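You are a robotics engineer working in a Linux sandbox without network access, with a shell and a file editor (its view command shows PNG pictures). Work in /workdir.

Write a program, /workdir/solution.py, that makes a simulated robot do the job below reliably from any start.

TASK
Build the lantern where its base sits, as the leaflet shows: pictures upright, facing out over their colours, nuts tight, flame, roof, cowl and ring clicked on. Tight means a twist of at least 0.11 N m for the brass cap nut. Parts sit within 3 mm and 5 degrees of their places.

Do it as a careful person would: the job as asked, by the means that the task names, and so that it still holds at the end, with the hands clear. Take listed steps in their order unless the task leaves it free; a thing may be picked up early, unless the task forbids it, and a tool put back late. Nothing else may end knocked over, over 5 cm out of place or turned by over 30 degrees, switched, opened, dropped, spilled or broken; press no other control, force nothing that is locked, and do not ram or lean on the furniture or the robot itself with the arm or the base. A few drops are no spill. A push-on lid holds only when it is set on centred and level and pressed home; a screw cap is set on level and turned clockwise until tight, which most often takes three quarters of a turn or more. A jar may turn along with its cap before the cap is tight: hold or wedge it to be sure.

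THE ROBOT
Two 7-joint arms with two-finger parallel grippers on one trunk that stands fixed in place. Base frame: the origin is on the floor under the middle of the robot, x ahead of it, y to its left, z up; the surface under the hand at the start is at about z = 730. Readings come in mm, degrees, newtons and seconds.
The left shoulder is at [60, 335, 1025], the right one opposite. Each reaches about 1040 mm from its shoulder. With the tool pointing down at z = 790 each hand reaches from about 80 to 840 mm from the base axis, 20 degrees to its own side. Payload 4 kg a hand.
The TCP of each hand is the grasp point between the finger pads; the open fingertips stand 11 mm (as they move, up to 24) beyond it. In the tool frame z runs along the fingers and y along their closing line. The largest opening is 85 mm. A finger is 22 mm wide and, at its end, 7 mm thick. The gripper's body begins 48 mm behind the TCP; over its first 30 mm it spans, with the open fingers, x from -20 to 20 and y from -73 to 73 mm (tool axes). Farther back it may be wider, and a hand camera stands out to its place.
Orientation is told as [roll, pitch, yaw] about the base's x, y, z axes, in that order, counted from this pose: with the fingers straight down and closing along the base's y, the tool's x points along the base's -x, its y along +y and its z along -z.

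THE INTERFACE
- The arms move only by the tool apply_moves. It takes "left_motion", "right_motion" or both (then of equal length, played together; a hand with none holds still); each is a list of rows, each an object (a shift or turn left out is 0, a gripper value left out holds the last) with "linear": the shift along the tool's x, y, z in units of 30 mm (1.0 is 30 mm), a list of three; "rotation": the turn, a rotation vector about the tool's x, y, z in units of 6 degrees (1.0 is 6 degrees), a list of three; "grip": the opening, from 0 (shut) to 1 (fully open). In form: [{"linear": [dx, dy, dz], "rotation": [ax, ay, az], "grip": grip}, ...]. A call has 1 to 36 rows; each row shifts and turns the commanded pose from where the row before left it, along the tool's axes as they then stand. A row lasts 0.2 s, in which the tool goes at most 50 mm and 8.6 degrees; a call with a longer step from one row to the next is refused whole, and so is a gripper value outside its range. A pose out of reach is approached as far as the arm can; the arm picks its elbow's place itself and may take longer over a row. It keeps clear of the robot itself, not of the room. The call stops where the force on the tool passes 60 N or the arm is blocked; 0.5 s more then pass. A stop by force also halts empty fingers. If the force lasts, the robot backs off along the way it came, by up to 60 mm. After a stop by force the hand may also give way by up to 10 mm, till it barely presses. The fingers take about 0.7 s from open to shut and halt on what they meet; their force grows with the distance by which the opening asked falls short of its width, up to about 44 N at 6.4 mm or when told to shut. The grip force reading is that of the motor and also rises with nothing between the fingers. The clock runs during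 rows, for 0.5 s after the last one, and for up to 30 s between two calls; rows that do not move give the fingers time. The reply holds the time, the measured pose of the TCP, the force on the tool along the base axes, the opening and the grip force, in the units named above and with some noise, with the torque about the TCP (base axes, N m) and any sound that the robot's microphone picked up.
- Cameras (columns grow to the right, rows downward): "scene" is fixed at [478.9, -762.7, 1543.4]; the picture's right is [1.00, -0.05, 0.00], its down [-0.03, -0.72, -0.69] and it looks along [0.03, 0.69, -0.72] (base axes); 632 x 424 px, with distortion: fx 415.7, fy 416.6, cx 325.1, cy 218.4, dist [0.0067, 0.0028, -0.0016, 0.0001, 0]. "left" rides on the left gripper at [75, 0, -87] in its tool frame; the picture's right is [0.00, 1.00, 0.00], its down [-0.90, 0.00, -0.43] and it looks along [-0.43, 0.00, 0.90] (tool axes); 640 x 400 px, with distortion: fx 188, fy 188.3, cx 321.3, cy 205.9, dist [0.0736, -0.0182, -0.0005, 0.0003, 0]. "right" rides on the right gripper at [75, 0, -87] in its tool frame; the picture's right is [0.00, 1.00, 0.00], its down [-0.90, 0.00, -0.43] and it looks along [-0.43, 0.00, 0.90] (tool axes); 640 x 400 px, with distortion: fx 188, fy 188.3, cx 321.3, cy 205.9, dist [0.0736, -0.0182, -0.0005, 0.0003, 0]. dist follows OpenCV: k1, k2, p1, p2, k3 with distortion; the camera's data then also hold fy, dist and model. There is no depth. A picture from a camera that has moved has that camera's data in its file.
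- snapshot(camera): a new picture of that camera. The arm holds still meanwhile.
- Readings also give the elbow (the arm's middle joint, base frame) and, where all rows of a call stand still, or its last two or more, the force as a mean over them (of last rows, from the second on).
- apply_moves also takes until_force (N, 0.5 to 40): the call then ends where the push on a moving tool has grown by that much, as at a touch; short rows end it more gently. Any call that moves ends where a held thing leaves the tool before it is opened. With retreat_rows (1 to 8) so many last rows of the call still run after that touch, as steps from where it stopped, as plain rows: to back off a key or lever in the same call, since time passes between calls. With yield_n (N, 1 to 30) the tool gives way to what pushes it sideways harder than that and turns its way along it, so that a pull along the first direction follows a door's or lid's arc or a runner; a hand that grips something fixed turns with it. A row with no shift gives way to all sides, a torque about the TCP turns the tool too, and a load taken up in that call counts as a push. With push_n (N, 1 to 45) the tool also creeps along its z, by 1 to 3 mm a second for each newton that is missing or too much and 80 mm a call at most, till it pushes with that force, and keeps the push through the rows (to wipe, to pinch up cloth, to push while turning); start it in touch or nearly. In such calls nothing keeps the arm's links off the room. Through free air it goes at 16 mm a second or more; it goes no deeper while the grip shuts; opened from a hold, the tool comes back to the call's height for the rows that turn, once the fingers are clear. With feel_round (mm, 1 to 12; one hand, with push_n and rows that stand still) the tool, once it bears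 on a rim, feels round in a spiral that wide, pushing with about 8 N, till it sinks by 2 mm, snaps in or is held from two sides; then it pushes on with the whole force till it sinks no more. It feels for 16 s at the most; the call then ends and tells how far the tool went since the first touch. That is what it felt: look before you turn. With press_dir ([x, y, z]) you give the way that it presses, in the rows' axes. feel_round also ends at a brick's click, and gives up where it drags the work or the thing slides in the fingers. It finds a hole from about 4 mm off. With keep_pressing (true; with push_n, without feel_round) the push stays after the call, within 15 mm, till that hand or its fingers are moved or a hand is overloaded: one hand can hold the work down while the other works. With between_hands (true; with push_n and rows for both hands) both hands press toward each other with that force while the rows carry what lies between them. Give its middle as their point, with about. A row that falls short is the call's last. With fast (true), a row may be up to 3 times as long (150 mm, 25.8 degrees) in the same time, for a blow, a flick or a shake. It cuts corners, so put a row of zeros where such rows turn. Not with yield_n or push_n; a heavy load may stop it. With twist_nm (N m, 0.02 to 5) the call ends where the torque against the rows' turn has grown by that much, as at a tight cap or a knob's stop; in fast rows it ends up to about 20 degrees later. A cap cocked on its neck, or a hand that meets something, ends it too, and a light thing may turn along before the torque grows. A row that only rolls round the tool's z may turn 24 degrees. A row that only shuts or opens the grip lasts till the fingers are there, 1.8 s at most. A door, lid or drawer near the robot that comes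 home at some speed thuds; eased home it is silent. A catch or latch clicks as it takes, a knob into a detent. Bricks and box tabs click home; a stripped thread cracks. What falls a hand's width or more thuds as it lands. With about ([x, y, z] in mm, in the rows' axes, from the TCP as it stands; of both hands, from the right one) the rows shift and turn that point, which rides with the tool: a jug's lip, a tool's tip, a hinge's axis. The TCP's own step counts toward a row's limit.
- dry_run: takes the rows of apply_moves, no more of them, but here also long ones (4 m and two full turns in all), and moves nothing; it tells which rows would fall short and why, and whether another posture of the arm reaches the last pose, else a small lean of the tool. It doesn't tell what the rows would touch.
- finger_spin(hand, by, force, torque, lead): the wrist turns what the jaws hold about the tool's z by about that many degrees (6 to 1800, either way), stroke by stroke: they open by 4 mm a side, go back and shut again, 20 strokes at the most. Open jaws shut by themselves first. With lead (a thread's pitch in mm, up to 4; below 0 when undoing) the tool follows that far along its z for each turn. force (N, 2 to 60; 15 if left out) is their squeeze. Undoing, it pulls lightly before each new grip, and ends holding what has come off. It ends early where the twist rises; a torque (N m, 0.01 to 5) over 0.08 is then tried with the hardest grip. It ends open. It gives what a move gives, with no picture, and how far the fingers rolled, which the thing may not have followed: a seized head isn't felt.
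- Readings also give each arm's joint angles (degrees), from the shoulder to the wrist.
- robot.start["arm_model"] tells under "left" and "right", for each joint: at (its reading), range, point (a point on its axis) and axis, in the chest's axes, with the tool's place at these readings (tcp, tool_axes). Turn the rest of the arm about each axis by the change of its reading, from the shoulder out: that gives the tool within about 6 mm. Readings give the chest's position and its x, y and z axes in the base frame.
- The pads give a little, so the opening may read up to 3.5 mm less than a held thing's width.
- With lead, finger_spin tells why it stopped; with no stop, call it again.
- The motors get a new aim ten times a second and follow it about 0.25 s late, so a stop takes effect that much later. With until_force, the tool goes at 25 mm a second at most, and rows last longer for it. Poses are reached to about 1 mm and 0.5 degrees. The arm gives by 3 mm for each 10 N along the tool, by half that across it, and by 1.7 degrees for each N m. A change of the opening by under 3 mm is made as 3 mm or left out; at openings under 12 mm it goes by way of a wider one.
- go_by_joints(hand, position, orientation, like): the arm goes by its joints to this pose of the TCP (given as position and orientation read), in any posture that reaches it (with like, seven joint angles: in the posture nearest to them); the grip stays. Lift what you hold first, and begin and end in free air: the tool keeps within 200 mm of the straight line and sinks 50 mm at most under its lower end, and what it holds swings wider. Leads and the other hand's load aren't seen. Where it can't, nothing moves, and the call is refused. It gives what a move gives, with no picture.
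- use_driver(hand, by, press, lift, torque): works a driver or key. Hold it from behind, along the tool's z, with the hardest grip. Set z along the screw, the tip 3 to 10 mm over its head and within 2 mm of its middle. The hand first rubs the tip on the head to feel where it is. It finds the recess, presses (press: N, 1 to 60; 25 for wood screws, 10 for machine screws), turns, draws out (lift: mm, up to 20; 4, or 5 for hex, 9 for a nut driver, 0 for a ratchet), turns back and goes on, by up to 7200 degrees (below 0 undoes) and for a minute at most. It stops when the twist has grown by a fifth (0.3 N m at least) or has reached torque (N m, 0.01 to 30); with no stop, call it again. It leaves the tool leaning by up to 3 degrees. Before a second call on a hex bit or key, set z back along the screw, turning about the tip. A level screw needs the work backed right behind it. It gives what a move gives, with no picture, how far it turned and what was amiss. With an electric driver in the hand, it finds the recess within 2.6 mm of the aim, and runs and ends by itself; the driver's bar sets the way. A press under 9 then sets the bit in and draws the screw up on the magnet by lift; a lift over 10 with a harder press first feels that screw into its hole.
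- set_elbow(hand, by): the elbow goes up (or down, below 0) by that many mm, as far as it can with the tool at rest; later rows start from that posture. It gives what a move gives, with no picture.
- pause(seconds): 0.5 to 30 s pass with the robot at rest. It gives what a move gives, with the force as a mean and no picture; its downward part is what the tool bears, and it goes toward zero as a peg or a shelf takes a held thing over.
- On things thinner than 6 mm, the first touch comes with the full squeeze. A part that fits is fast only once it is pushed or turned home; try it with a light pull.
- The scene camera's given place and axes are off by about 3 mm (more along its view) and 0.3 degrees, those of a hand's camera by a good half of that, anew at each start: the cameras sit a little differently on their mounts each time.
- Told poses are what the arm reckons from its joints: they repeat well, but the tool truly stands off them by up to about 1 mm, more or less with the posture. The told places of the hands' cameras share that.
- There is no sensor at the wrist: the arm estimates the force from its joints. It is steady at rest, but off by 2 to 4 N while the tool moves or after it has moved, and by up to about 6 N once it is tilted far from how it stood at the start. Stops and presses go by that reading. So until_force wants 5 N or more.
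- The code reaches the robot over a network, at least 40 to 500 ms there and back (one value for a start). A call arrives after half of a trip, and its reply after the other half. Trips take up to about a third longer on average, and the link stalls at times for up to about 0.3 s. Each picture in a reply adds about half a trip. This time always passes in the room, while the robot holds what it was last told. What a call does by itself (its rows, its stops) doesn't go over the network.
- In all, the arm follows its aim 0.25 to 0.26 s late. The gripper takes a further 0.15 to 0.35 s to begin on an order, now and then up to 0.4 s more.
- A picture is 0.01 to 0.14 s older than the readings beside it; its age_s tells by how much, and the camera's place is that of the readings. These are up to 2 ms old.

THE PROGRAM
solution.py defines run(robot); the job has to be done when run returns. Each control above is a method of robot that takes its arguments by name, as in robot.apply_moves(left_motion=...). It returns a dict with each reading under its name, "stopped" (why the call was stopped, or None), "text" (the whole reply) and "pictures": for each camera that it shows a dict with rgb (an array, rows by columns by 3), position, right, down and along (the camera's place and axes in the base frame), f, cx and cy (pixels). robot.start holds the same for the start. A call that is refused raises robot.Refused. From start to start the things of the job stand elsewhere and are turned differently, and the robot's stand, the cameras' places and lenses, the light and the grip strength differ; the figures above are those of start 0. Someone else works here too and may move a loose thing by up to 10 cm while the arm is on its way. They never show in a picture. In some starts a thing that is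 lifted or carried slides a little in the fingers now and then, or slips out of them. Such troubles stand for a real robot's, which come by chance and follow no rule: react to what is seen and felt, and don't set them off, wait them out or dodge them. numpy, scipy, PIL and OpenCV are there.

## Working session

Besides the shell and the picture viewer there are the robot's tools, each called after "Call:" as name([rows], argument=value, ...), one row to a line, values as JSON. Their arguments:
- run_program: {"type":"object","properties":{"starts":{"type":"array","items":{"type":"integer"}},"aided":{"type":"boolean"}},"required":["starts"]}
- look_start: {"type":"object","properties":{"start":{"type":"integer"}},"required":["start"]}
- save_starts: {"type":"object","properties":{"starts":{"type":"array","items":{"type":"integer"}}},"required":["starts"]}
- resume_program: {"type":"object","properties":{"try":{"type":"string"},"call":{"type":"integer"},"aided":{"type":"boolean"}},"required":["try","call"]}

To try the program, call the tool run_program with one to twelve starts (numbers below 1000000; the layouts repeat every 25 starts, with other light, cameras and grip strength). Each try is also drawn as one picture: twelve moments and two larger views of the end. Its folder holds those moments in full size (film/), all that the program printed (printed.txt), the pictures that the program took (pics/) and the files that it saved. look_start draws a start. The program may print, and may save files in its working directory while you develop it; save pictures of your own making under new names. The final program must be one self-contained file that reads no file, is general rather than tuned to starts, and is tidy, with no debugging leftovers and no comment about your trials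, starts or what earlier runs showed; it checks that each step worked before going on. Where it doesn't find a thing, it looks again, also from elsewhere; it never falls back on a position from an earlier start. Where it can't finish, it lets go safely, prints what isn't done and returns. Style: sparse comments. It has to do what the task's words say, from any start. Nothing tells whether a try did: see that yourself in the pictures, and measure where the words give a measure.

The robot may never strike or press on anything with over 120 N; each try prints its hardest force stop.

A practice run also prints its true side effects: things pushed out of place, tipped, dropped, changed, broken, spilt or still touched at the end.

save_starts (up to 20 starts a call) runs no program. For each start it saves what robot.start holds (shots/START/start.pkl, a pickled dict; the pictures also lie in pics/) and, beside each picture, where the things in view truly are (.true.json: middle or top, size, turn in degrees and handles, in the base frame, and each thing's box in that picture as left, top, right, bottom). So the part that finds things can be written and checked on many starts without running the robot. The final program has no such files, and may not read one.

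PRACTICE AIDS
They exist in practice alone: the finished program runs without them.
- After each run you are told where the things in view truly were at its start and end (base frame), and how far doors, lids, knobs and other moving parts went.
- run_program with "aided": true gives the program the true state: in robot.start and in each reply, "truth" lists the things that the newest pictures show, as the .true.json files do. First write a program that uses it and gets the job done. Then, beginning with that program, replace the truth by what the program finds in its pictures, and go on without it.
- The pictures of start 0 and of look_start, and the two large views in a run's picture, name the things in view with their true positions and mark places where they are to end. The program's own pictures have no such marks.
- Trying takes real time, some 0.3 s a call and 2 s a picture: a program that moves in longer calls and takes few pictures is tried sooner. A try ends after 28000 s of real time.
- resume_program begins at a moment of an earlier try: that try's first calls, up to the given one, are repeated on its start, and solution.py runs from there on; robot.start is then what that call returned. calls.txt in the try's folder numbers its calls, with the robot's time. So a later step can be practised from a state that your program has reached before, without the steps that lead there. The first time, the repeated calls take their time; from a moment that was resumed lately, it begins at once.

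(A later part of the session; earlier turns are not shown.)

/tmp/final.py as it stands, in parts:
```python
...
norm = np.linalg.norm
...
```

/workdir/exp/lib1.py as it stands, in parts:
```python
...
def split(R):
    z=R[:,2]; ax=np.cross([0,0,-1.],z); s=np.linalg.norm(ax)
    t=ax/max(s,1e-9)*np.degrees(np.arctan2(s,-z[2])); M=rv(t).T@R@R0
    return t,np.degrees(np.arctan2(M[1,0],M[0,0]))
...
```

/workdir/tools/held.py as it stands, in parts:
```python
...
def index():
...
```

Call:
run_program(starts=[702,703,704,706,707,710,713,716,717,719,721,723])

```text
start 702: the program ran to its end; ended at 2394 s after 986 calls; force stops 0; side effects: none; picture: runs/024_start702/film.png
truly, at the start (base frame, mm): candle cup middle [454.0, -247.0, 749.0], turned 164.0 degrees; candle body middle [518.0, -341.0, 759.0], turned 114.0 degrees; battery middle [739.0, -405.0, 755.0], turned -80.0 degrees; grooved post middle [760.0, 360.0, 802.0], turned -90.0 degrees; grooved post middle [760.0, 300.0, 802.0], turned -90.0 degrees; grooved post middle [760.0, 240.0, 802.0], turned -90.0 degrees; grooved post middle [760.0, 180.0, 802.0], turned -90.0 degrees; leaf panel middle [665.0, 330.0, 797.0], turned -90.0 degrees; sun panel middle [560.0, 215.0, 797.0], turned -90.0 degrees; wave panel middle [560.0, 330.0, 797.0], turned -90.0 degrees; flower panel middle [665.0, 215.0, 797.0], turned -90.0 degrees; top frame middle [715.0, -260.0, 755.0], turned -90.0 degrees; flame top middle [526.0, -205.0, 758.0], turned 55.0 degrees; brass cap nut middle [486.0, -2.0, 749.0], turned 40.0 degrees; brass cap nut middle [474.0, 55.0, 749.0], turned 44.0 degrees; brass cap nut middle [523.0, 232.0, 749.0], turned -148.0 degrees
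truly, at the end (base frame, mm): grooved post middle [605.0, 80.0, 814.0], turned -90.0 degrees; grooved post middle [606.0, -30.0, 814.0], turned 180.0 degrees; leaf panel middle [606.0, 25.0, 817.0], turned -90.0 degrees; flower panel middle [660.0, 80.0, 817.0], turned 180.0 degrees; top frame middle [660.0, 24.0, 881.0], turned -89.0 degrees; brass cap nut middle [605.0, -30.0, 895.0], turned 119.0 degrees; brass cap nut middle [605.0, 80.0, 895.0], turned 137.0 degrees; brass cap nut middle [715.0, 80.0, 895.0], turned -123.0 degrees; brass cap nut middle [715.0, -30.0, 895.0], turned -121.0 degrees; lantern roof middle [660.0, 24.0, 913.0], turned -167.0 degrees; chimney cowl middle [660.0, 24.0, 953.0], turned -29.0 degrees; carrying ring middle [660.0, 24.0, 986.0], turned 90.0 degrees; box of coloured card middle [495.0, -780.0, 769.0], turned 180.0 degrees; stapler arm middle [248.0, -800.0, 798.0], turned to -0.0 degrees (shut 0.0, open 9.0); stapler middle [250.0, -800.0, 773.0], turned -172.0 degrees
truly, parts that move: stapler arm turns from 0 (shut) to 9 (open) degrees: -0 at the start, -0 to -0 on the way, -0 at the end
The lantern is built.

start 703: the program ran to its end; ended at 2485 s after 1038 calls; force stops 0; side effects: none; picture: runs/024_start703/film.png
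truly, at the start (base frame, mm): candle cup middle [605.0, -240.0, 750.0], turned 180.0 degrees; candle body middle [503.0, -466.0, 750.0], turned 126.0 degrees; battery middle [543.0, -430.0, 743.0], turned 180.0 degrees; grooved post middle [760.0, 310.0, 802.0], turned -90.0 degrees; grooved post middle [760.0, 250.0, 802.0], turned -90.0 degrees; grooved post middle [760.0, 190.0, 802.0], turned -90.0 degrees; grooved post middle [760.0, 130.0, 802.0], turned -90.0 degrees; leaf panel middle [665.0, 280.0, 797.0], turned -90.0 degrees; sun panel middle [560.0, 165.0, 797.0], turned -90.0 degrees; wave panel middle [560.0, 280.0, 797.0], turned -90.0 degrees; flower panel middle [665.0, 165.0, 797.0], turned -90.0 degrees; top frame middle [715.0, -310.0, 755.0], turned -90.0 degrees; flame top middle [516.0, -285.0, 758.0], turned -21.0 degrees; brass cap nut middle [473.0, -14.0, 749.0], turned 143.0 degrees; brass cap nut middle [554.0, -214.0, 749.0], turned -138.0 degrees; brass cap nut middle [772.0, -61.0, 749.0], turned -12.0 degrees
truly, at the end (base frame, mm): grooved post middle [605.0, 30.0, 814.0], turned -90.0 degrees; grooved post middle [606.0, -79.0, 814.0], turned 179.0 degrees; grooved post middle [716.0, 31.0, 814.0], turned -90.0 degrees; sun panel middle [661.0, -79.0, 817.0], turned 0.0 degrees; flower panel middle [662.0, 31.0, 817.0], turned -180.0 degrees; top frame middle [660.0, -24.0, 881.0], turned -90.0 degrees; brass cap nut middle [716.0, -79.0, 895.0], turned -168.0 degrees; brass cap nut middle [606.0, -80.0, 895.0], turned -27.0 degrees; brass cap nut middle [715.0, 31.0, 895.0], turned 158.0 degrees; brass cap nut middle [605.0, 30.0, 895.0], turned 94.0 degrees; lantern roof middle [660.0, -24.0, 913.0], turned -167.0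 degrees; chimney cowl middle [660.0, -24.0, 953.0], turned -97.0 degrees; carrying ring middle [660.0, -24.0, 986.0], turned 90.0 degrees; box of coloured card middle [495.0, -830.0, 769.0], turned 180.0 degrees; stapler arm middle [248.0, -850.0, 798.0], turned to -0.0 degrees (shut 0.0, open 9.0)
truly, parts that move: stapler arm turns from 0 (shut) to 9 (open) degrees: -0 at the start, -0 to -0 on the way, -0 at the end
The lantern is built.

start 704: the program ran to its end; ended at 2970 s after 1169 calls; force stops 1, the hardest at 60 N; side effects: none; picture: runs/024_start704/film.png
truly, at the start (base frame, mm): candle cup middle [473.0, -157.0, 750.0], turned -41.0 degrees; candle body middle [605.0, -295.0, 759.0], turned 150.0 degrees; battery middle [532.0, -383.0, 743.0], turned 1.0 degrees; grooved post middle [760.0, 360.0, 802.0], turned -90.0 degrees; grooved post middle [760.0, 300.0, 802.0], turned -90.0 degrees; grooved post middle [760.0, 240.0, 802.0], turned -90.0 degrees; grooved post middle [760.0, 180.0, 802.0], turned -90.0 degrees; leaf panel middle [665.0, 330.0, 797.0], turned -90.0 degrees; sun panel middle [560.0, 215.0, 797.0], turned -90.0 degrees; wave panel middle [560.0, 330.0, 797.0], turned -90.0 degrees; flower panel middle [665.0, 215.0, 797.0], turned -90.0 degrees; top frame middle [715.0, -260.0, 755.0], turned -90.0 degrees; flame top middle [459.0, 50.0, 758.0], turned -117.0 degrees; brass cap nut middle [439.0, 250.0, 740.0], turned 82.0 degrees; brass cap nut middle [695.0, 150.0, 749.0], turned -33.0 degrees; brass cap nut middle [448.0, -7.0, 740.0], turned -150.0 degrees
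truly, at the end (base frame, mm): grooved post middle [606.0, 81.0, 814.0], turned -90.0 degrees; grooved post middle [605.0, -30.0, 814.0], turned -180.0 degrees; grooved post middle [716.0, 79.0, 814.0], turned -91.0 degrees; leaf panel middle [605.0, 25.0, 817.0], turned -90.0 degrees; flower panel middle [660.0, 79.0, 817.0], turned 179.0 degrees; top frame middle [661.0, 26.0, 881.0], turned -91.0 degrees; brass cap nut middle [606.0, 81.0, 895.0], turned 145.0 degrees; brass cap nut middle [716.0, 79.0, 895.0], turned 80.0 degrees; brass cap nut middle [605.0, -29.0, 895.0], turned -128.0 degrees; brass cap nut middle [715.0, -31.0, 895.0], turned 131.0 degrees; lantern roof middle [661.0, 26.0, 913.0], turned -170.0 degrees; chimney cowl middle [661.0, 26.0, 953.0], turned -175.0 degrees; carrying ring middle [661.0, 26.0, 986.0], turned -90.0 degrees; box of coloured card middle [495.0, -780.0, 769.0], turned -180.0 degrees; stapler arm middle [249.0, -800.0, 798.0], turned to -0.0 degrees (shut 0.0, open 9.0); stapler middle [250.0, -800.0, 773.0], turned -172.0 degrees
truly, parts that move: stapler arm turns from 0 (shut) to 9 (open) degrees: -0 at the start, -0 to -0 on the way, -0 at the end
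Trouble: the robot refused a move: it found no way there; nothing moved.
Trouble: the fingers missed the ring.
The lantern is built.

start 706: the program ran to its end; ended at 2705 s after 1150 calls; force stops 0; side effects: none; picture: runs/024_start706/film.png
truly, at the start (base frame, mm): candle cup middle [536.0, -287.0, 750.0], turned -10.0 degrees; candle body middle [641.0, -451.0, 750.0], turned -42.0 degrees; battery middle [516.0, -373.0, 764.0], turned 42.0 degrees; grooved post middle [760.0, 310.0, 802.0], turned -90.0 degrees; grooved post middle [760.0, 250.0, 802.0], turned -90.0 degrees; grooved post middle [760.0, 190.0, 802.0], turned -90.0 degrees; grooved post middle [760.0, 130.0, 802.0], turned -90.0 degrees; leaf panel middle [665.0, 280.0, 797.0], turned -90.0 degrees; sun panel middle [560.0, 165.0, 797.0], turned -90.0 degrees; wave panel middle [560.0, 280.0, 797.0], turned -90.0 degrees; flower panel middle [665.0, 165.0, 797.0], turned -90.0 degrees; top frame middle [715.0, -310.0, 755.0], turned -90.0 degrees; flame top middle [451.0, -247.0, 749.0], turned -3.0 degrees; brass cap nut middle [517.0, 359.0, 740.0], turned -114.0 degrees; brass cap nut middle [651.0, 78.0, 749.0], turned -166.0 degrees; brass cap nut middle [486.0, 210.0, 749.0], turned -82.0 degrees
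truly, at the end (base frame, mm): grooved post middle [604.0, 31.0, 814.0], turned -90.0 degrees; grooved post middle [605.0, -80.0, 814.0], turned -180.0 degrees; grooved post middle [715.0, 30.0, 814.0], turned -89.0 degrees; sun panel middle [661.0, -80.0, 817.0], turned 1.0 degrees; flower panel middle [659.0, 30.0, 817.0], turned 180.0 degrees; top frame middle [660.0, -24.0, 881.0], turned -90.0 degrees; brass cap nut middle [604.0, 30.0, 895.0], turned -50.0 degrees; brass cap nut middle [605.0, -80.0, 895.0], turned -82.0 degrees; brass cap nut middle [714.0, 30.0, 895.0], turned 68.0 degrees; brass cap nut middle [715.0, -80.0, 895.0], turned 112.0 degrees; lantern roof middle [660.0, -24.0, 913.0], turned -168.0 degrees; chimney cowl middle [660.0, -24.0, 953.0], turned -101.0 degrees; carrying ring middle [660.0, -24.0, 986.0], turned 90.0 degrees; box of coloured card middle [495.0, -830.0, 769.0], turned 180.0 degrees; stapler arm middle [248.0, -850.0, 798.0], turned to -0.0 degrees (shut 0.0, open 9.0)
truly, parts that move: stapler arm turns from 0 (shut) to 9 (open) degrees: -0 at the start, -0 to -0 on the way, -0 at the end
Trouble: the cap nut slipped out.
Trouble: the roof slipped out.
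Trouble: the ring slipped out.
The lantern is built.

start 707: the program ran to its end; ended at 2495 s after 1041 calls; force stops 0; side effects: none; picture: runs/024_start707/film.png
truly, at the start (base frame, mm): candle cup middle [562.0, -296.0, 750.0], turned -87.0 degrees; candle body middle [665.0, -474.0, 750.0], turned 22.0 degrees; battery middle [648.0, -532.0, 755.0], turned -110.0 degrees; grooved post middle [760.0, 260.0, 802.0], turned -90.0 degrees; grooved post middle [760.0, 200.0, 802.0], turned -90.0 degrees; grooved post middle [760.0, 140.0, 802.0], turned -90.0 degrees; grooved post middle [760.0, 80.0, 802.0], turned -90.0 degrees; leaf panel middle [665.0, 230.0, 797.0], turned -90.0 degrees; sun panel middle [560.0, 115.0, 797.0], turned -90.0 degrees; wave panel middle [560.0, 230.0, 797.0], turned -90.0 degrees; flower panel middle [665.0, 115.0, 797.0], turned -90.0 degrees; top frame middle [715.0, -360.0, 755.0], turned -90.0 degrees; flame top middle [483.0, -222.0, 758.0], turned 38.0 degrees; brass cap nut middle [499.0, -99.0, 749.0], turned 106.0 degrees; brass cap nut middle [633.0, 85.0, 749.0], turned 27.0 degrees; brass cap nut middle [442.0, 175.0, 740.0], turned 91.0 degrees
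truly, at the end (base frame, mm): grooved post middle [604.0, -21.0, 814.0], turned -90.0 degrees; grooved post middle [605.0, -131.0, 814.0], turned 180.0 degrees; grooved post middle [714.0, -19.0, 814.0], turned -89.0 degrees; leaf panel middle [605.0, -76.0, 817.0], turned -89.0 degrees; sun panel middle [661.0, -130.0, 817.0], turned 1.0 degrees; flower panel middle [659.0, -20.0, 817.0], turned -179.0 degrees; top frame middle [660.0, -75.0, 881.0], turned -89.0 degrees; brass cap nut middle [715.0, -130.0, 895.0], turned 141.0 degrees; brass cap nut middle [714.0, -20.0, 895.0], turned 87.0 degrees; brass cap nut middle [604.0, -21.0, 895.0], turned 144.0 degrees; brass cap nut middle [605.0, -131.0, 895.0], turned 23.0 degrees; lantern roof middle [660.0, -75.0, 913.0], turned -170.0 degrees; chimney cowl middle [660.0, -75.0, 953.0], turned -176.0 degrees; carrying ring middle [660.0, -75.0, 986.0], turned 90.0 degrees; box of coloured card middle [495.0, -880.0, 769.0], turned 180.0 degrees
The lantern is built.

start 710: the program ran to its end; ended at 3235 s after 1196 calls; force stops 0; side effects: none; picture: runs/024_start710/film.png
truly, at the start (base frame, mm): candle cup middle [529.0, -228.0, 750.0], turned 3.0 degrees; candle body middle [606.0, -356.0, 759.0], turned -155.0 degrees; battery middle [585.0, -487.0, 755.0], turned 155.0 degrees; grooved post middle [760.0, 310.0, 802.0], turned -90.0 degrees; grooved post middle [760.0, 250.0, 802.0], turned -90.0 degrees; grooved post middle [760.0, 190.0, 802.0], turned -90.0 degrees; grooved post middle [760.0, 130.0, 802.0], turned -90.0 degrees; leaf panel middle [665.0, 280.0, 797.0], turned -90.0 degrees; sun panel middle [560.0, 165.0, 797.0], turned -90.0 degrees; wave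 panel middle [560.0, 280.0, 797.0], turned -90.0 degrees; flower panel middle [665.0, 165.0, 797.0], turned -90.0 degrees; top frame middle [715.0, -310.0, 755.0], turned -90.0 degrees; flame top middle [469.0, -263.0, 758.0], turned -11.0 degrees; brass cap nut middle [500.0, -25.0, 749.0], turned 86.0 degrees; brass cap nut middle [445.0, 132.0, 740.0], turned 161.0 degrees; brass cap nut middle [787.0, -82.0, 749.0], turned 128.0 degrees
truly, at the end (base frame, mm): grooved post middle [606.0, 31.0, 814.0], turned -89.0 degrees; grooved post middle [606.0, -80.0, 814.0], turned 180.0 degrees; grooved post middle [716.0, 30.0, 814.0], turned -91.0 degrees; leaf panel middle [607.0, -25.0, 817.0], turned -90.0 degrees; sun panel middle [662.0, -80.0, 817.0], turned 0.0 degrees; flower panel middle [660.0, 30.0, 817.0], turned 180.0 degrees; top frame middle [660.0, -24.0, 881.0], turned -90.0 degrees; brass cap nut middle [716.0, 31.0, 895.0], turned -128.0 degrees; brass cap nut middle [606.0, -79.0, 895.0], turned -132.0 degrees; brass cap nut middle [606.0, 31.0, 895.0], turned -43.0 degrees; brass cap nut middle [716.0, -79.0, 895.0], turned -55.0 degrees; lantern roof middle [660.0, -24.0, 913.0], turned -165.0 degrees; chimney cowl middle [660.0, -24.0, 953.0], turned -24.0 degrees; carrying ring middle [660.0, -24.0, 986.0], turned 90.0 degrees; box of coloured card middle [495.0, -830.0, 769.0], turned -180.0 degrees; stapler arm middle [249.0, -850.0, 798.0], turned to -0.0 degrees (shut 0.0, open 9.0)
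truly, parts that move: stapler arm turns from 0 (shut) to 9 (open) degrees: -0 at the start, -0 to -0 on the way, -0 at the end
Trouble: the cap nut is not seen in its seat.
Trouble: the cowl slipped out.
Trouble: the fingers missed the ring.
The lantern is built.

start 713: the program ran to its end; ended at 2669 s after 987 calls; force stops 0; side effects: none; picture: runs/024_start713/film.png
truly, at the start (base frame, mm): candle cup middle [554.0, -237.0, 750.0], turned -124.0 degrees; candle body middle [511.0, -459.0, 750.0], turned -25.0 degrees; battery middle [661.0, -431.0, 755.0], turned 117.0 degrees; grooved post middle [760.0, 310.0, 802.0], turned -90.0 degrees; grooved post middle [760.0, 250.0, 802.0], turned -90.0 degrees; grooved post middle [760.0, 190.0, 802.0], turned -90.0 degrees; grooved post middle [760.0, 130.0, 802.0], turned -90.0 degrees; leaf panel middle [665.0, 280.0, 797.0], turned -90.0 degrees; sun panel middle [560.0, 165.0, 797.0], turned -90.0 degrees; wave panel middle [560.0, 280.0, 797.0], turned -90.0 degrees; flower panel middle [665.0, 165.0, 797.0], turned -90.0 degrees; top frame middle [715.0, -310.0, 755.0], turned -90.0 degrees; flame top middle [468.0, -258.0, 758.0], turned 19.0 degrees; brass cap nut middle [442.0, 29.0, 740.0], turned 105.0 degrees; brass cap nut middle [509.0, -157.0, 749.0], turned -155.0 degrees; brass cap nut middle [701.0, 98.0, 749.0], turned -154.0 degrees
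truly, at the end (base frame, mm): grooved post middle [605.0, 31.0, 814.0], turned -90.0 degrees; grooved post middle [605.0, -80.0, 814.0], turned 178.0 degrees; grooved post middle [715.0, 30.0, 814.0], turned -90.0 degrees; grooved post middle [715.0, -80.0, 814.0], turned -90.0 degrees; leaf panel middle [606.0, -25.0, 817.0], turned -90.0 degrees; sun panel middle [660.0, -81.0, 817.0], turned 0.0 degrees; flower panel middle [661.0, 30.0, 817.0], turned 180.0 degrees; top frame middle [660.0, -24.0, 881.0], turned -90.0 degrees; brass cap nut middle [605.0, 30.0, 895.0], turned -154.0 degrees; brass cap nut middle [715.0, 30.0, 895.0], turned 11.0 degrees; brass cap nut middle [605.0, -80.0, 895.0], turned -76.0 degrees; brass cap nut middle [715.0, -80.0, 895.0], turned 70.0 degrees; lantern roof middle [660.0, -24.0, 913.0], turned -170.0 degrees; chimney cowl middle [660.0, -24.0, 953.0], turned -28.0 degrees; carrying ring middle [660.0, -24.0, 986.0], turned 90.0 degrees; box of coloured card middle [495.0, -830.0, 769.0], turned -180.0 degrees
The lantern is built.

start 716: the program ran to its end; ended at 2421 s after 995 calls; force stops 0; side effects: none; picture: runs/024_start716/film.png
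truly, at the start (base frame, mm): candle cup middle [507.0, -85.0, 750.0], turned 61.0 degrees; candle body middle [571.0, -319.0, 759.0], turned 5.0 degrees; battery middle [507.0, -371.0, 764.0], turned 17.0 degrees; grooved post middle [760.0, 310.0, 802.0], turned -90.0 degrees; grooved post middle [760.0, 250.0, 802.0], turned -90.0 degrees; grooved post middle [760.0, 190.0, 802.0], turned -90.0 degrees; grooved post middle [760.0, 130.0, 802.0], turned -90.0 degrees; leaf panel middle [665.0, 280.0, 797.0], turned -90.0 degrees; sun panel middle [560.0, 165.0, 797.0], turned -90.0 degrees; wave panel middle [560.0, 280.0, 797.0], turned -90.0 degrees; flower panel middle [665.0, 165.0, 797.0], turned -90.0 degrees; top frame middle [715.0, -310.0, 755.0], turned -90.0 degrees; flame top middle [460.0, -272.0, 758.0], turned 149.0 degrees; brass cap nut middle [538.0, -243.0, 749.0], turned 144.0 degrees; brass cap nut middle [605.0, 107.0, 749.0], turned 118.0 degrees; brass cap nut middle [472.0, 4.0, 749.0], turned 148.0 degrees
truly, at the end (base frame, mm): grooved post middle [605.0, 31.0, 814.0], turned -90.0 degrees; grooved post middle [605.0, -79.0, 814.0], turned 178.0 degrees; grooved post middle [716.0, 30.0, 814.0], turned -89.0 degrees; leaf panel middle [606.0, -24.0, 817.0], turned -90.0 degrees; sun panel middle [660.0, -80.0, 817.0], turned 0.0 degrees; flower panel middle [659.0, 31.0, 817.0], turned 180.0 degrees; top frame middle [660.0, -24.0, 881.0], turned -90.0 degrees; brass cap nut middle [605.0, 31.0, 895.0], turned -95.0 degrees; brass cap nut middle [605.0, -79.0, 895.0], turned -155.0 degrees; brass cap nut middle [715.0, 31.0, 895.0], turned -53.0 degrees; brass cap nut middle [715.0, -79.0, 895.0], turned 18.0 degrees; lantern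 roof middle [660.0, -24.0, 913.0], turned -173.0 degrees; chimney cowl middle [660.0, -24.0, 953.0], turned -34.0 degrees; carrying ring middle [660.0, -24.0, 986.0], turned 90.0 degrees; box of coloured card middle [495.0, -830.0, 769.0], turned 180.0 degrees; stapler arm middle [248.0, -850.0, 798.0], turned to -0.0 degrees (shut 0.0, open 9.0)
truly, parts that move: stapler arm turns from 0 (shut) to 9 (open) degrees: -0 at the start, -0 to -0 on the way, -0 at the end
Trouble: a cap nut is not tight yet.
The lantern is built.

start 717: the program ran to its end; ended at 2480 s after 1019 calls; force stops 0; side effects: none; picture: runs/024_start717/film.png
truly, at the start (base frame, mm): candle cup middle [468.0, -63.0, 750.0], turned -3.0 degrees; candle body middle [630.0, -446.0, 750.0], turned 83.0 degrees; battery middle [565.0, -453.0, 755.0], turned 10.0 degrees; grooved post middle [760.0, 310.0, 802.0], turned -90.0 degrees; grooved post middle [760.0, 250.0, 802.0], turned -90.0 degrees; grooved post middle [760.0, 190.0, 802.0], turned -90.0 degrees; grooved post middle [760.0, 130.0, 802.0], turned -90.0 degrees; leaf panel middle [665.0, 280.0, 797.0], turned -90.0 degrees; sun panel middle [560.0, 165.0, 797.0], turned -90.0 degrees; wave panel middle [560.0, 280.0, 797.0], turned -90.0 degrees; flower panel middle [665.0, 165.0, 797.0], turned -90.0 degrees; top frame middle [715.0, -310.0, 755.0], turned -90.0 degrees; flame top middle [573.0, -244.0, 758.0], turned 49.0 degrees; brass cap nut middle [571.0, -126.0, 749.0], turned 101.0 degrees; brass cap nut middle [446.0, 187.0, 740.0], turned 89.0 degrees; brass cap nut middle [648.0, 82.0, 749.0], turned -134.0 degrees
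truly, at the end (base frame, mm): grooved post middle [604.0, 30.0, 814.0], turned -90.0 degrees; grooved post middle [604.0, -79.0, 814.0], turned -180.0 degrees; grooved post middle [715.0, 31.0, 814.0], turned -92.0 degrees; grooved post middle [714.0, -79.0, 814.0], turned -90.0 degrees; sun panel middle [659.0, -79.0, 817.0], turned 0.0 degrees; flower panel middle [660.0, 30.0, 817.0], turned -179.0 degrees; top frame middle [660.0, -25.0, 881.0], turned -90.0 degrees; brass cap nut middle [714.0, 31.0, 895.0], turned 144.0 degrees; brass cap nut middle [715.0, -79.0, 895.0], turned -63.0 degrees; brass cap nut middle [604.0, 30.0, 895.0], turned -48.0 degrees; brass cap nut middle [605.0, -80.0, 895.0], turned 39.0 degrees; lantern roof middle [660.0, -25.0, 913.0], turned -170.0 degrees; chimney cowl middle [660.0, -25.0, 953.0], turned -61.0 degrees; carrying ring middle [660.0, -25.0, 986.0], turned -90.0 degrees; box of coloured card middle [495.0, -830.0, 769.0], turned 180.0 degrees; stapler arm middle [248.0, -850.0, 798.0], turned to -0.0 degrees (shut 0.0, open 9.0)
truly, parts that move: stapler arm turns from 0 (shut) to 9 (open) degrees: -0 at the start, -0 to -0 on the way, -0 at the end
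The lantern is built.

start 719: the program ran to its end; ended at 2826 s after 1054 calls; force stops 0; side effects: none; picture: runs/024_start719/film.png
truly, at the start (base frame, mm): candle cup middle [574.0, -55.0, 750.0], turned -135.0 degrees; candle body middle [604.0, -268.0, 759.0], turned 93.0 degrees; battery middle [650.0, -403.0, 755.0], turned 146.0 degrees; grooved post middle [760.0, 410.0, 802.0], turned -90.0 degrees; grooved post middle [760.0, 350.0, 802.0], turned -90.0 degrees; grooved post middle [760.0, 290.0, 802.0], turned -90.0 degrees; grooved post middle [760.0, 230.0, 802.0], turned -90.0 degrees; leaf panel middle [665.0, 380.0, 797.0], turned -90.0 degrees; sun panel middle [560.0, 265.0, 797.0], turned -90.0 degrees; wave panel middle [560.0, 380.0, 797.0], turned -90.0 degrees; flower panel middle [665.0, 265.0, 797.0], turned -90.0 degrees; top frame middle [715.0, -210.0, 755.0], turned -90.0 degrees; flame top middle [480.0, -264.0, 758.0], turned -6.0 degrees; brass cap nut middle [504.0, 363.0, 749.0], turned 54.0 degrees; brass cap nut middle [610.0, 193.0, 749.0], turned -143.0 degrees; brass cap nut middle [485.0, -102.0, 749.0], turned -32.0 degrees
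truly, at the end (base frame, mm): grooved post middle [605.0, 130.0, 814.0], turned -90.0 degrees; grooved post middle [605.0, 20.0, 814.0], turned -92.0 degrees; grooved post middle [715.0, 129.0, 814.0], turned -89.0 degrees; grooved post middle [715.0, 19.0, 814.0], turned -90.0 degrees; sun panel middle [659.0, 19.0, 817.0], turned 0.0 degrees; flower panel middle [659.0, 129.0, 817.0], turned 180.0 degrees; top frame middle [660.0, 75.0, 881.0], turned -90.0 degrees; brass cap nut middle [605.0, 20.0, 895.0], turned 121.0 degrees; brass cap nut middle [715.0, 129.0, 895.0], turned -40.0 degrees; brass cap nut middle [605.0, 130.0, 895.0], turned 91.0 degrees; brass cap nut middle [715.0, 19.0, 895.0], turned -137.0 degrees; lantern roof middle [660.0, 75.0, 913.0], turned -160.0 degrees; chimney cowl middle [660.0, 76.0, 953.0], turned 125.0 degrees; carrying ring middle [660.0, 76.0, 986.0], turned 90.0 degrees; box of coloured card middle [495.0, -730.0, 769.0], turned 180.0 degrees; stapler arm middle [248.0, -750.0, 798.0], turned to -0.0 degrees (shut 0.0, open 9.0)
truly, parts that move: stapler arm turns from 0 (shut) to 9 (open) degrees: -0 at the start, -0 to -0 on the way, -0 at the end
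Trouble: the ring slipped out.
The lantern is built.

start 721: the program ran to its end; ended at 3122 s after 1248 calls; force stops 0; side effects: none; picture: runs/024_start721/film.png
truly, at the start (base frame, mm): candle cup middle [605.0, -240.0, 750.0], turned 180.0 degrees; candle body middle [522.0, -304.0, 759.0], turned -160.0 degrees; battery middle [515.0, -440.0, 755.0], turned -165.0 degrees; grooved post middle [760.0, 310.0, 802.0], turned -90.0 degrees; grooved post middle [760.0, 250.0, 802.0], turned -90.0 degrees; grooved post middle [760.0, 190.0, 802.0], turned -90.0 degrees; grooved post middle [760.0, 130.0, 802.0], turned -90.0 degrees; leaf panel middle [665.0, 280.0, 797.0], turned -90.0 degrees; sun panel middle [560.0, 165.0, 797.0], turned -90.0 degrees; wave panel middle [560.0, 280.0, 797.0], turned -90.0 degrees; flower panel middle [665.0, 165.0, 797.0], turned -90.0 degrees; top frame middle [715.0, -310.0, 755.0], turned -90.0 degrees; flame top middle [511.0, -109.0, 758.0], turned 30.0 degrees; brass cap nut middle [797.0, 11.0, 749.0], turned -133.0 degrees; brass cap nut middle [495.0, 16.0, 749.0], turned -35.0 degrees; brass cap nut middle [507.0, 75.0, 749.0], turned -95.0 degrees
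truly, at the end (base frame, mm): grooved post middle [606.0, 30.0, 814.0], turned -90.0 degrees; grooved post middle [606.0, -80.0, 814.0], turned 179.0 degrees; grooved post middle [716.0, 30.0, 814.0], turned -90.0 degrees; sun panel middle [661.0, -80.0, 817.0], turned 1.0 degrees; flower panel middle [661.0, 29.0, 817.0], turned 180.0 degrees; top frame middle [661.0, -24.0, 881.0], turned -90.0 degrees; brass cap nut middle [715.0, 30.0, 895.0], turned 165.0 degrees; brass cap nut middle [605.0, 30.0, 895.0], turned 69.0 degrees; brass cap nut middle [716.0, -80.0, 895.0], turned -40.0 degrees; brass cap nut middle [606.0, -80.0, 895.0], turned -87.0 degrees; lantern roof middle [661.0, -24.0, 913.0], turned -168.0 degrees; chimney cowl middle [661.0, -24.0, 953.0], turned 137.0 degrees; carrying ring middle [661.0, -24.0, 986.0], turned 90.0 degrees; box of coloured card middle [495.0, -830.0, 769.0], turned 180.0 degrees; stapler arm middle [248.0, -850.0, 798.0], turned to -0.0 degrees (shut 0.0, open 9.0)
truly, parts that move: stapler arm turns from 0 (shut) to 9 (open) degrees: -0 at the start, -0 to -0 on the way, -0 at the end
Trouble: the cap nut slipped out.
Trouble: the cap nut is not seen in its seat.
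The lantern is built.

start 723: the program ran to its end; ended at 2428 s after 993 calls; force stops 0; side effects: none; picture: runs/024_start723/film.png
truly, at the start (base frame, mm): candle cup middle [469.0, -405.0, 750.0], turned 75.0 degrees; candle body middle [684.0, -551.0, 750.0], turned 70.0 degrees; battery middle [592.0, -462.0, 764.0], turned -20.0 degrees; grooved post middle [760.0, 210.0, 802.0], turned -90.0 degrees; grooved post middle [760.0, 150.0, 802.0], turned -90.0 degrees; grooved post middle [760.0, 90.0, 802.0], turned -90.0 degrees; grooved post middle [760.0, 30.0, 802.0], turned -90.0 degrees; leaf panel middle [665.0, 180.0, 797.0], turned -90.0 degrees; sun panel middle [560.0, 65.0, 797.0], turned -90.0 degrees; wave panel middle [560.0, 180.0, 797.0], turned -90.0 degrees; flower panel middle [665.0, 65.0, 797.0], turned -90.0 degrees; top frame middle [715.0, -410.0, 755.0], turned -90.0 degrees; flame top middle [643.0, -244.0, 758.0], turned -101.0 degrees; brass cap nut middle [555.0, -239.0, 749.0], turned 167.0 degrees; brass cap nut middle [483.0, -307.0, 749.0], turned 86.0 degrees; brass cap nut middle [488.0, -14.0, 749.0], turned -35.0 degrees
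truly, at the end (base frame, mm): grooved post middle [605.0, -70.0, 814.0], turned -180.0 degrees; grooved post middle [605.0, -180.0, 814.0], turned -90.0 degrees; grooved post middle [716.0, -70.0, 814.0], turned -90.0 degrees; grooved post middle [716.0, -180.0, 814.0], turned -91.0 degrees; leaf panel middle [605.0, -125.0, 817.0], turned -90.0 degrees; sun panel middle [661.0, -179.0, 817.0], turned 0.0 degrees; flower panel middle [662.0, -70.0, 817.0], turned 180.0 degrees; top frame middle [662.0, -125.0, 881.0], turned -90.0 degrees; brass cap nut middle [716.0, -70.0, 895.0], turned -138.0 degrees; brass cap nut middle [716.0, -180.0, 895.0], turned -171.0 degrees; brass cap nut middle [606.0, -70.0, 895.0], turned 47.0 degrees; brass cap nut middle [606.0, -180.0, 895.0], turned -129.0 degrees; lantern roof middle [662.0, -125.0, 913.0], turned -168.0 degrees; chimney cowl middle [662.0, -125.0, 953.0], turned 149.0 degrees; carrying ring middle [662.0, -125.0, 986.0], turned 90.0 degrees
The lantern is built.
```

```bash
cd /workdir; ls runs/024_start704 runs/024_start704/film; ls runs/024_start704/pics | wc -l; head -5 runs/024_start704/calls.txt | cut -c1-400; grep -n -i -E "60|force" runs/024_start704/calls.txt | grep -i -E "stopp|passed|overl" | head -5 | cut -c1-400
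```

```text
runs/024_start704:
calls.txt
film
film.png
pics
printed.txt
solution.py

runs/024_start704/film:
00_0s.png
01_60s.png
02_133s.png
03_226s.png
04_369s.png
05_575s.png
06_932s.png
07_1151s.png
08_1420s.png
09_1923s.png
10_2498s.png
11_2970s.png
414
1 7.3 s go_by_joints
2 16.6 s go_by_joints
3 16.8 s snapshot
4 17.2 s snapshot
5 18.3 s dry_run
```

View /workdir/runs/024_start704/film.png

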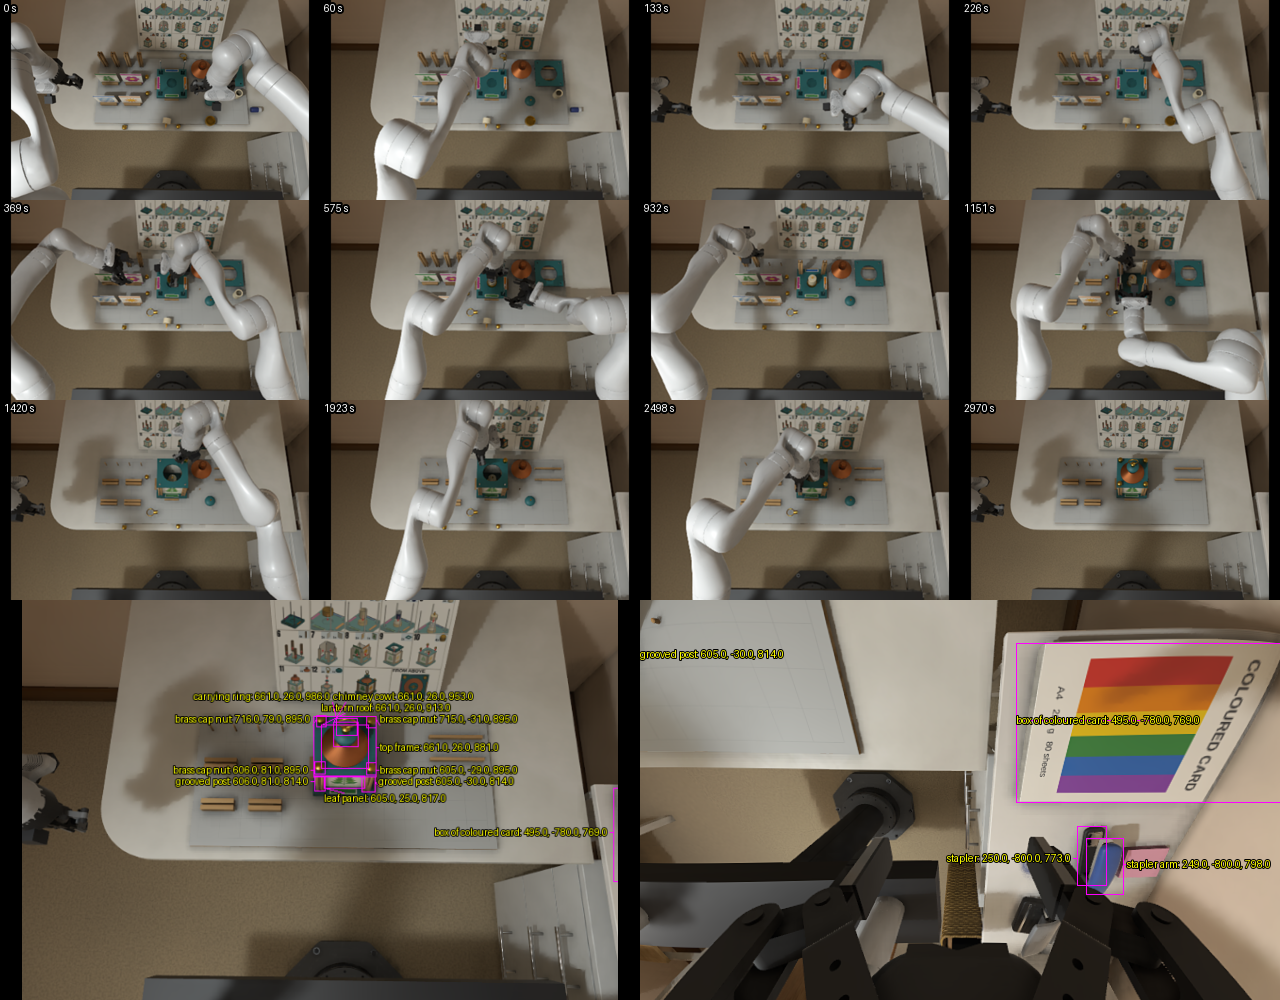

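```bash
cd /workdir && cut -d' ' -f4- runs/024_start704/calls.txt | sed -E 's/[0-9.]+/N/g' | sort | uniq -c | sort -rn | head -20; ls runs/024_start704/pics | tail -8; cat runs/024_start704/pics/$(ls runs/024_start704/pics | tail -2 | head -1)
```

```text
    740 apply_moves
    210 dry_run
    204 snapshot
     12 finger_spin
      2 go_by_joints
974_left.json
974_left.png
977_left.json
977_left.png
990_left.json
990_left.png
991_right.json
991_right.png
{"position": [507.0, 135.2, 959.7], "right": [-0.5028, -0.8644, -0.0009], "down": [-0.5619, 0.3277, -0.7595], "along": [0.6569, -0.3814, -0.6504], "f": 188.0, "cx": 321.3, "cy": 205.9, "fy": 188.3, "dist": [0.0736, -0.0182, -0.0005, 0.0003, 0], "model": "radial", "age_s": 0.105}
```

```bash
cd /workdir && cat > tools/endviews.py <<'E'
"""Crops of the lantern from the last pictures of each try of a run, chosen to show the sides."""
import sys,glob,json,os,cv2,numpy as np
run=sys.argv[1]; Y0={1:-100,23:-100,7:-50,8:-50,2:50,4:50,5:50,9:50,19:100,22:100}
def load(f):
    j=json.load(open(f)); j['f_']=f; j['n']=int(os.path.basename(f).split('_')[0]); return j
def proj(j,P):
    R=np.array([j['right'],j['down'],j['along']]); q=(P-j['position'])@R.T
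    x,y=q[...,0]/np.maximum(q[...,2],1),q[...,1]/np.maximum(q[...,2],1); r=np.minimum(x*x+y*y,3.6); k=j['dist']; s=1+r*(k[0]+r*k[1])
    return np.stack([x*s*j['f']+j['cx'],y*s*j['fy']+j['cy']],-1)
tiles=[]
for d in sorted(glob.glob(f'runs/{run}_start*')):
    s=int(d.split('start')[1]); c=np.array([660,-25+Y0.get(s%25,0),880.])
    J=sorted([load(f) for f in glob.glob(d+'/pics/*.json') if 'true' not in f and 'scene' not in f],key=lambda j:j['n'])
    J=[j for j in J if np.linalg.norm(j['position']-c)<400][-2:]
    for j in J:
        z=c-j['position']; D=np.linalg.norm(z); z/=D; x=np.cross(z,(0,0,1.)); x/=np.linalg.norm(x); y=np.cross(z,x)
        u,v=np.meshgrid(np.linspace(-120,120,240),np.linspace(-165,135,300))
        im=cv2.remap(cv2.imread(j['f_'][:-5]+'.png'),proj(j,c+u[...,None]*x+v[...,None]*y).astype(np.float32),None,cv2.INTER_CUBIC)
        im=np.uint8(255*(im/255)**0.7); cv2.putText(im,f'{s} {j["n"]}',(3,14),0,0.5,(0,255,255),1); tiles.append(im)
while len(tiles)%6: tiles.append(0*tiles[0])
cv2.imwrite('/tmp/m.png',np.vstack([np.hstack(tiles[i:i+6]) for i in range(0,len(tiles),6)]))
E
python tools/endviews.py 024
```

```text
(no output)
```

View /tmp/m.png

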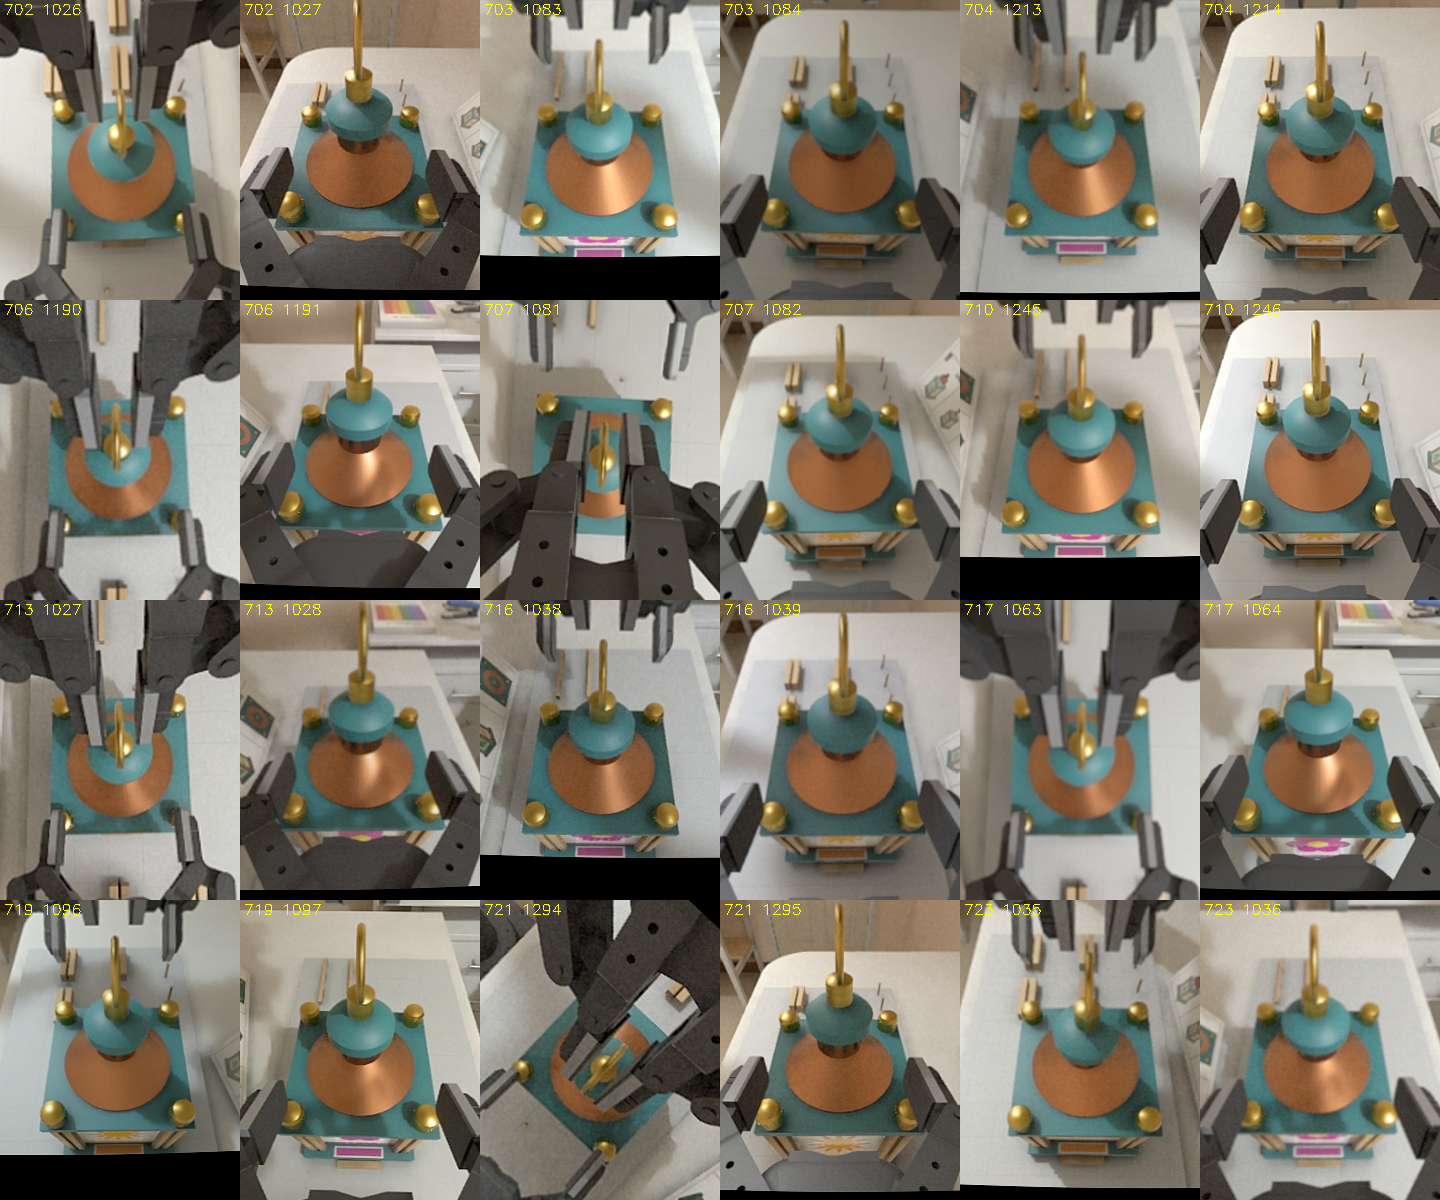

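```bash
cd /workdir && cat > tools/sides.py <<'E'
"""Rectified outer faces of the four panels, and the candle, from the best picture after the panels went in."""
import sys,glob,json,os,cv2,numpy as np
exec(open('/workdir/tools/endviews.py').read().split('tiles=[]')[0])
rows=[]
for d in sorted(glob.glob(f'runs/{run}_start*')):
    s=int(d.split('start')[1]); c=np.array([660,-25+Y0.get(s%25,0),817.])
    J=sorted([load(f) for f in glob.glob(d+'/pics/*.json') if 'true' not in f and 'scene' not in f],key=lambda j:j['n'])
    calls=[l.split()[3] for l in open(d+'/calls.txt')]; k=calls[:calls.index('finger_spin')].count('snapshot')
    J=[j for j in J if j['n']>0]; late=J[k-22:]; tiles=[]
    u,v=np.meshgrid(np.linspace(-70,70,140),np.linspace(-70,70,140))
    for a in (0,90,180,270,None):
        if a is None: n,x,y,m,pool=np.array([0,0,1.]),np.array([0,-1.,0]),np.array([-1.,0,0]),c+(0,0,5),J[k-22:k-10]
        else:
            n=np.array([np.cos(np.radians(a)),np.sin(np.radians(a)),0]); x=np.cross((0,0,1.),n); y=np.array([0,0,-1.]); m=c+56.5*n; pool=late
        def worth(j):
            w=j['position']-m; p=proj(j,m+np.array([30*i*x+40*l*y for i in(-1,0,1) for l in(-1,0,1)]))
            ok=(p[:,0]>0)&(p[:,0]<640)&(p[:,1]>0)&((p[:,1]<290)|((abs(p[:,0]-320)>130)&(p[:,1]<400)))
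            return ok.mean()*(w@n)**(3 if a is None else 1)/np.linalg.norm(w)**(3 if a is None else 1.5)
        j=max(pool,key=worth)
        im=cv2.remap(cv2.imread(j['f_'][:-5]+'.png'),proj(j,m+u[...,None]*x+v[...,None]*y).astype(np.float32),None,cv2.INTER_CUBIC)
        w=j['position']-m
        im=np.uint8(255*(im/255)**0.65); cv2.putText(im,f'{s} {w@n/np.linalg.norm(w):.2f}',(3,12),0,0.4,(0,0,255),1); tiles.append(im)
    rows.append(np.hstack(tiles))
if len(rows)%2: rows.append(0*rows[0])
cv2.imwrite('/tmp/m.png',np.vstack([np.hstack(rows[i:i+2]) for i in range(0,len(rows),2)]))
E
python tools/sides.py 024
```

```text
(no output)
```

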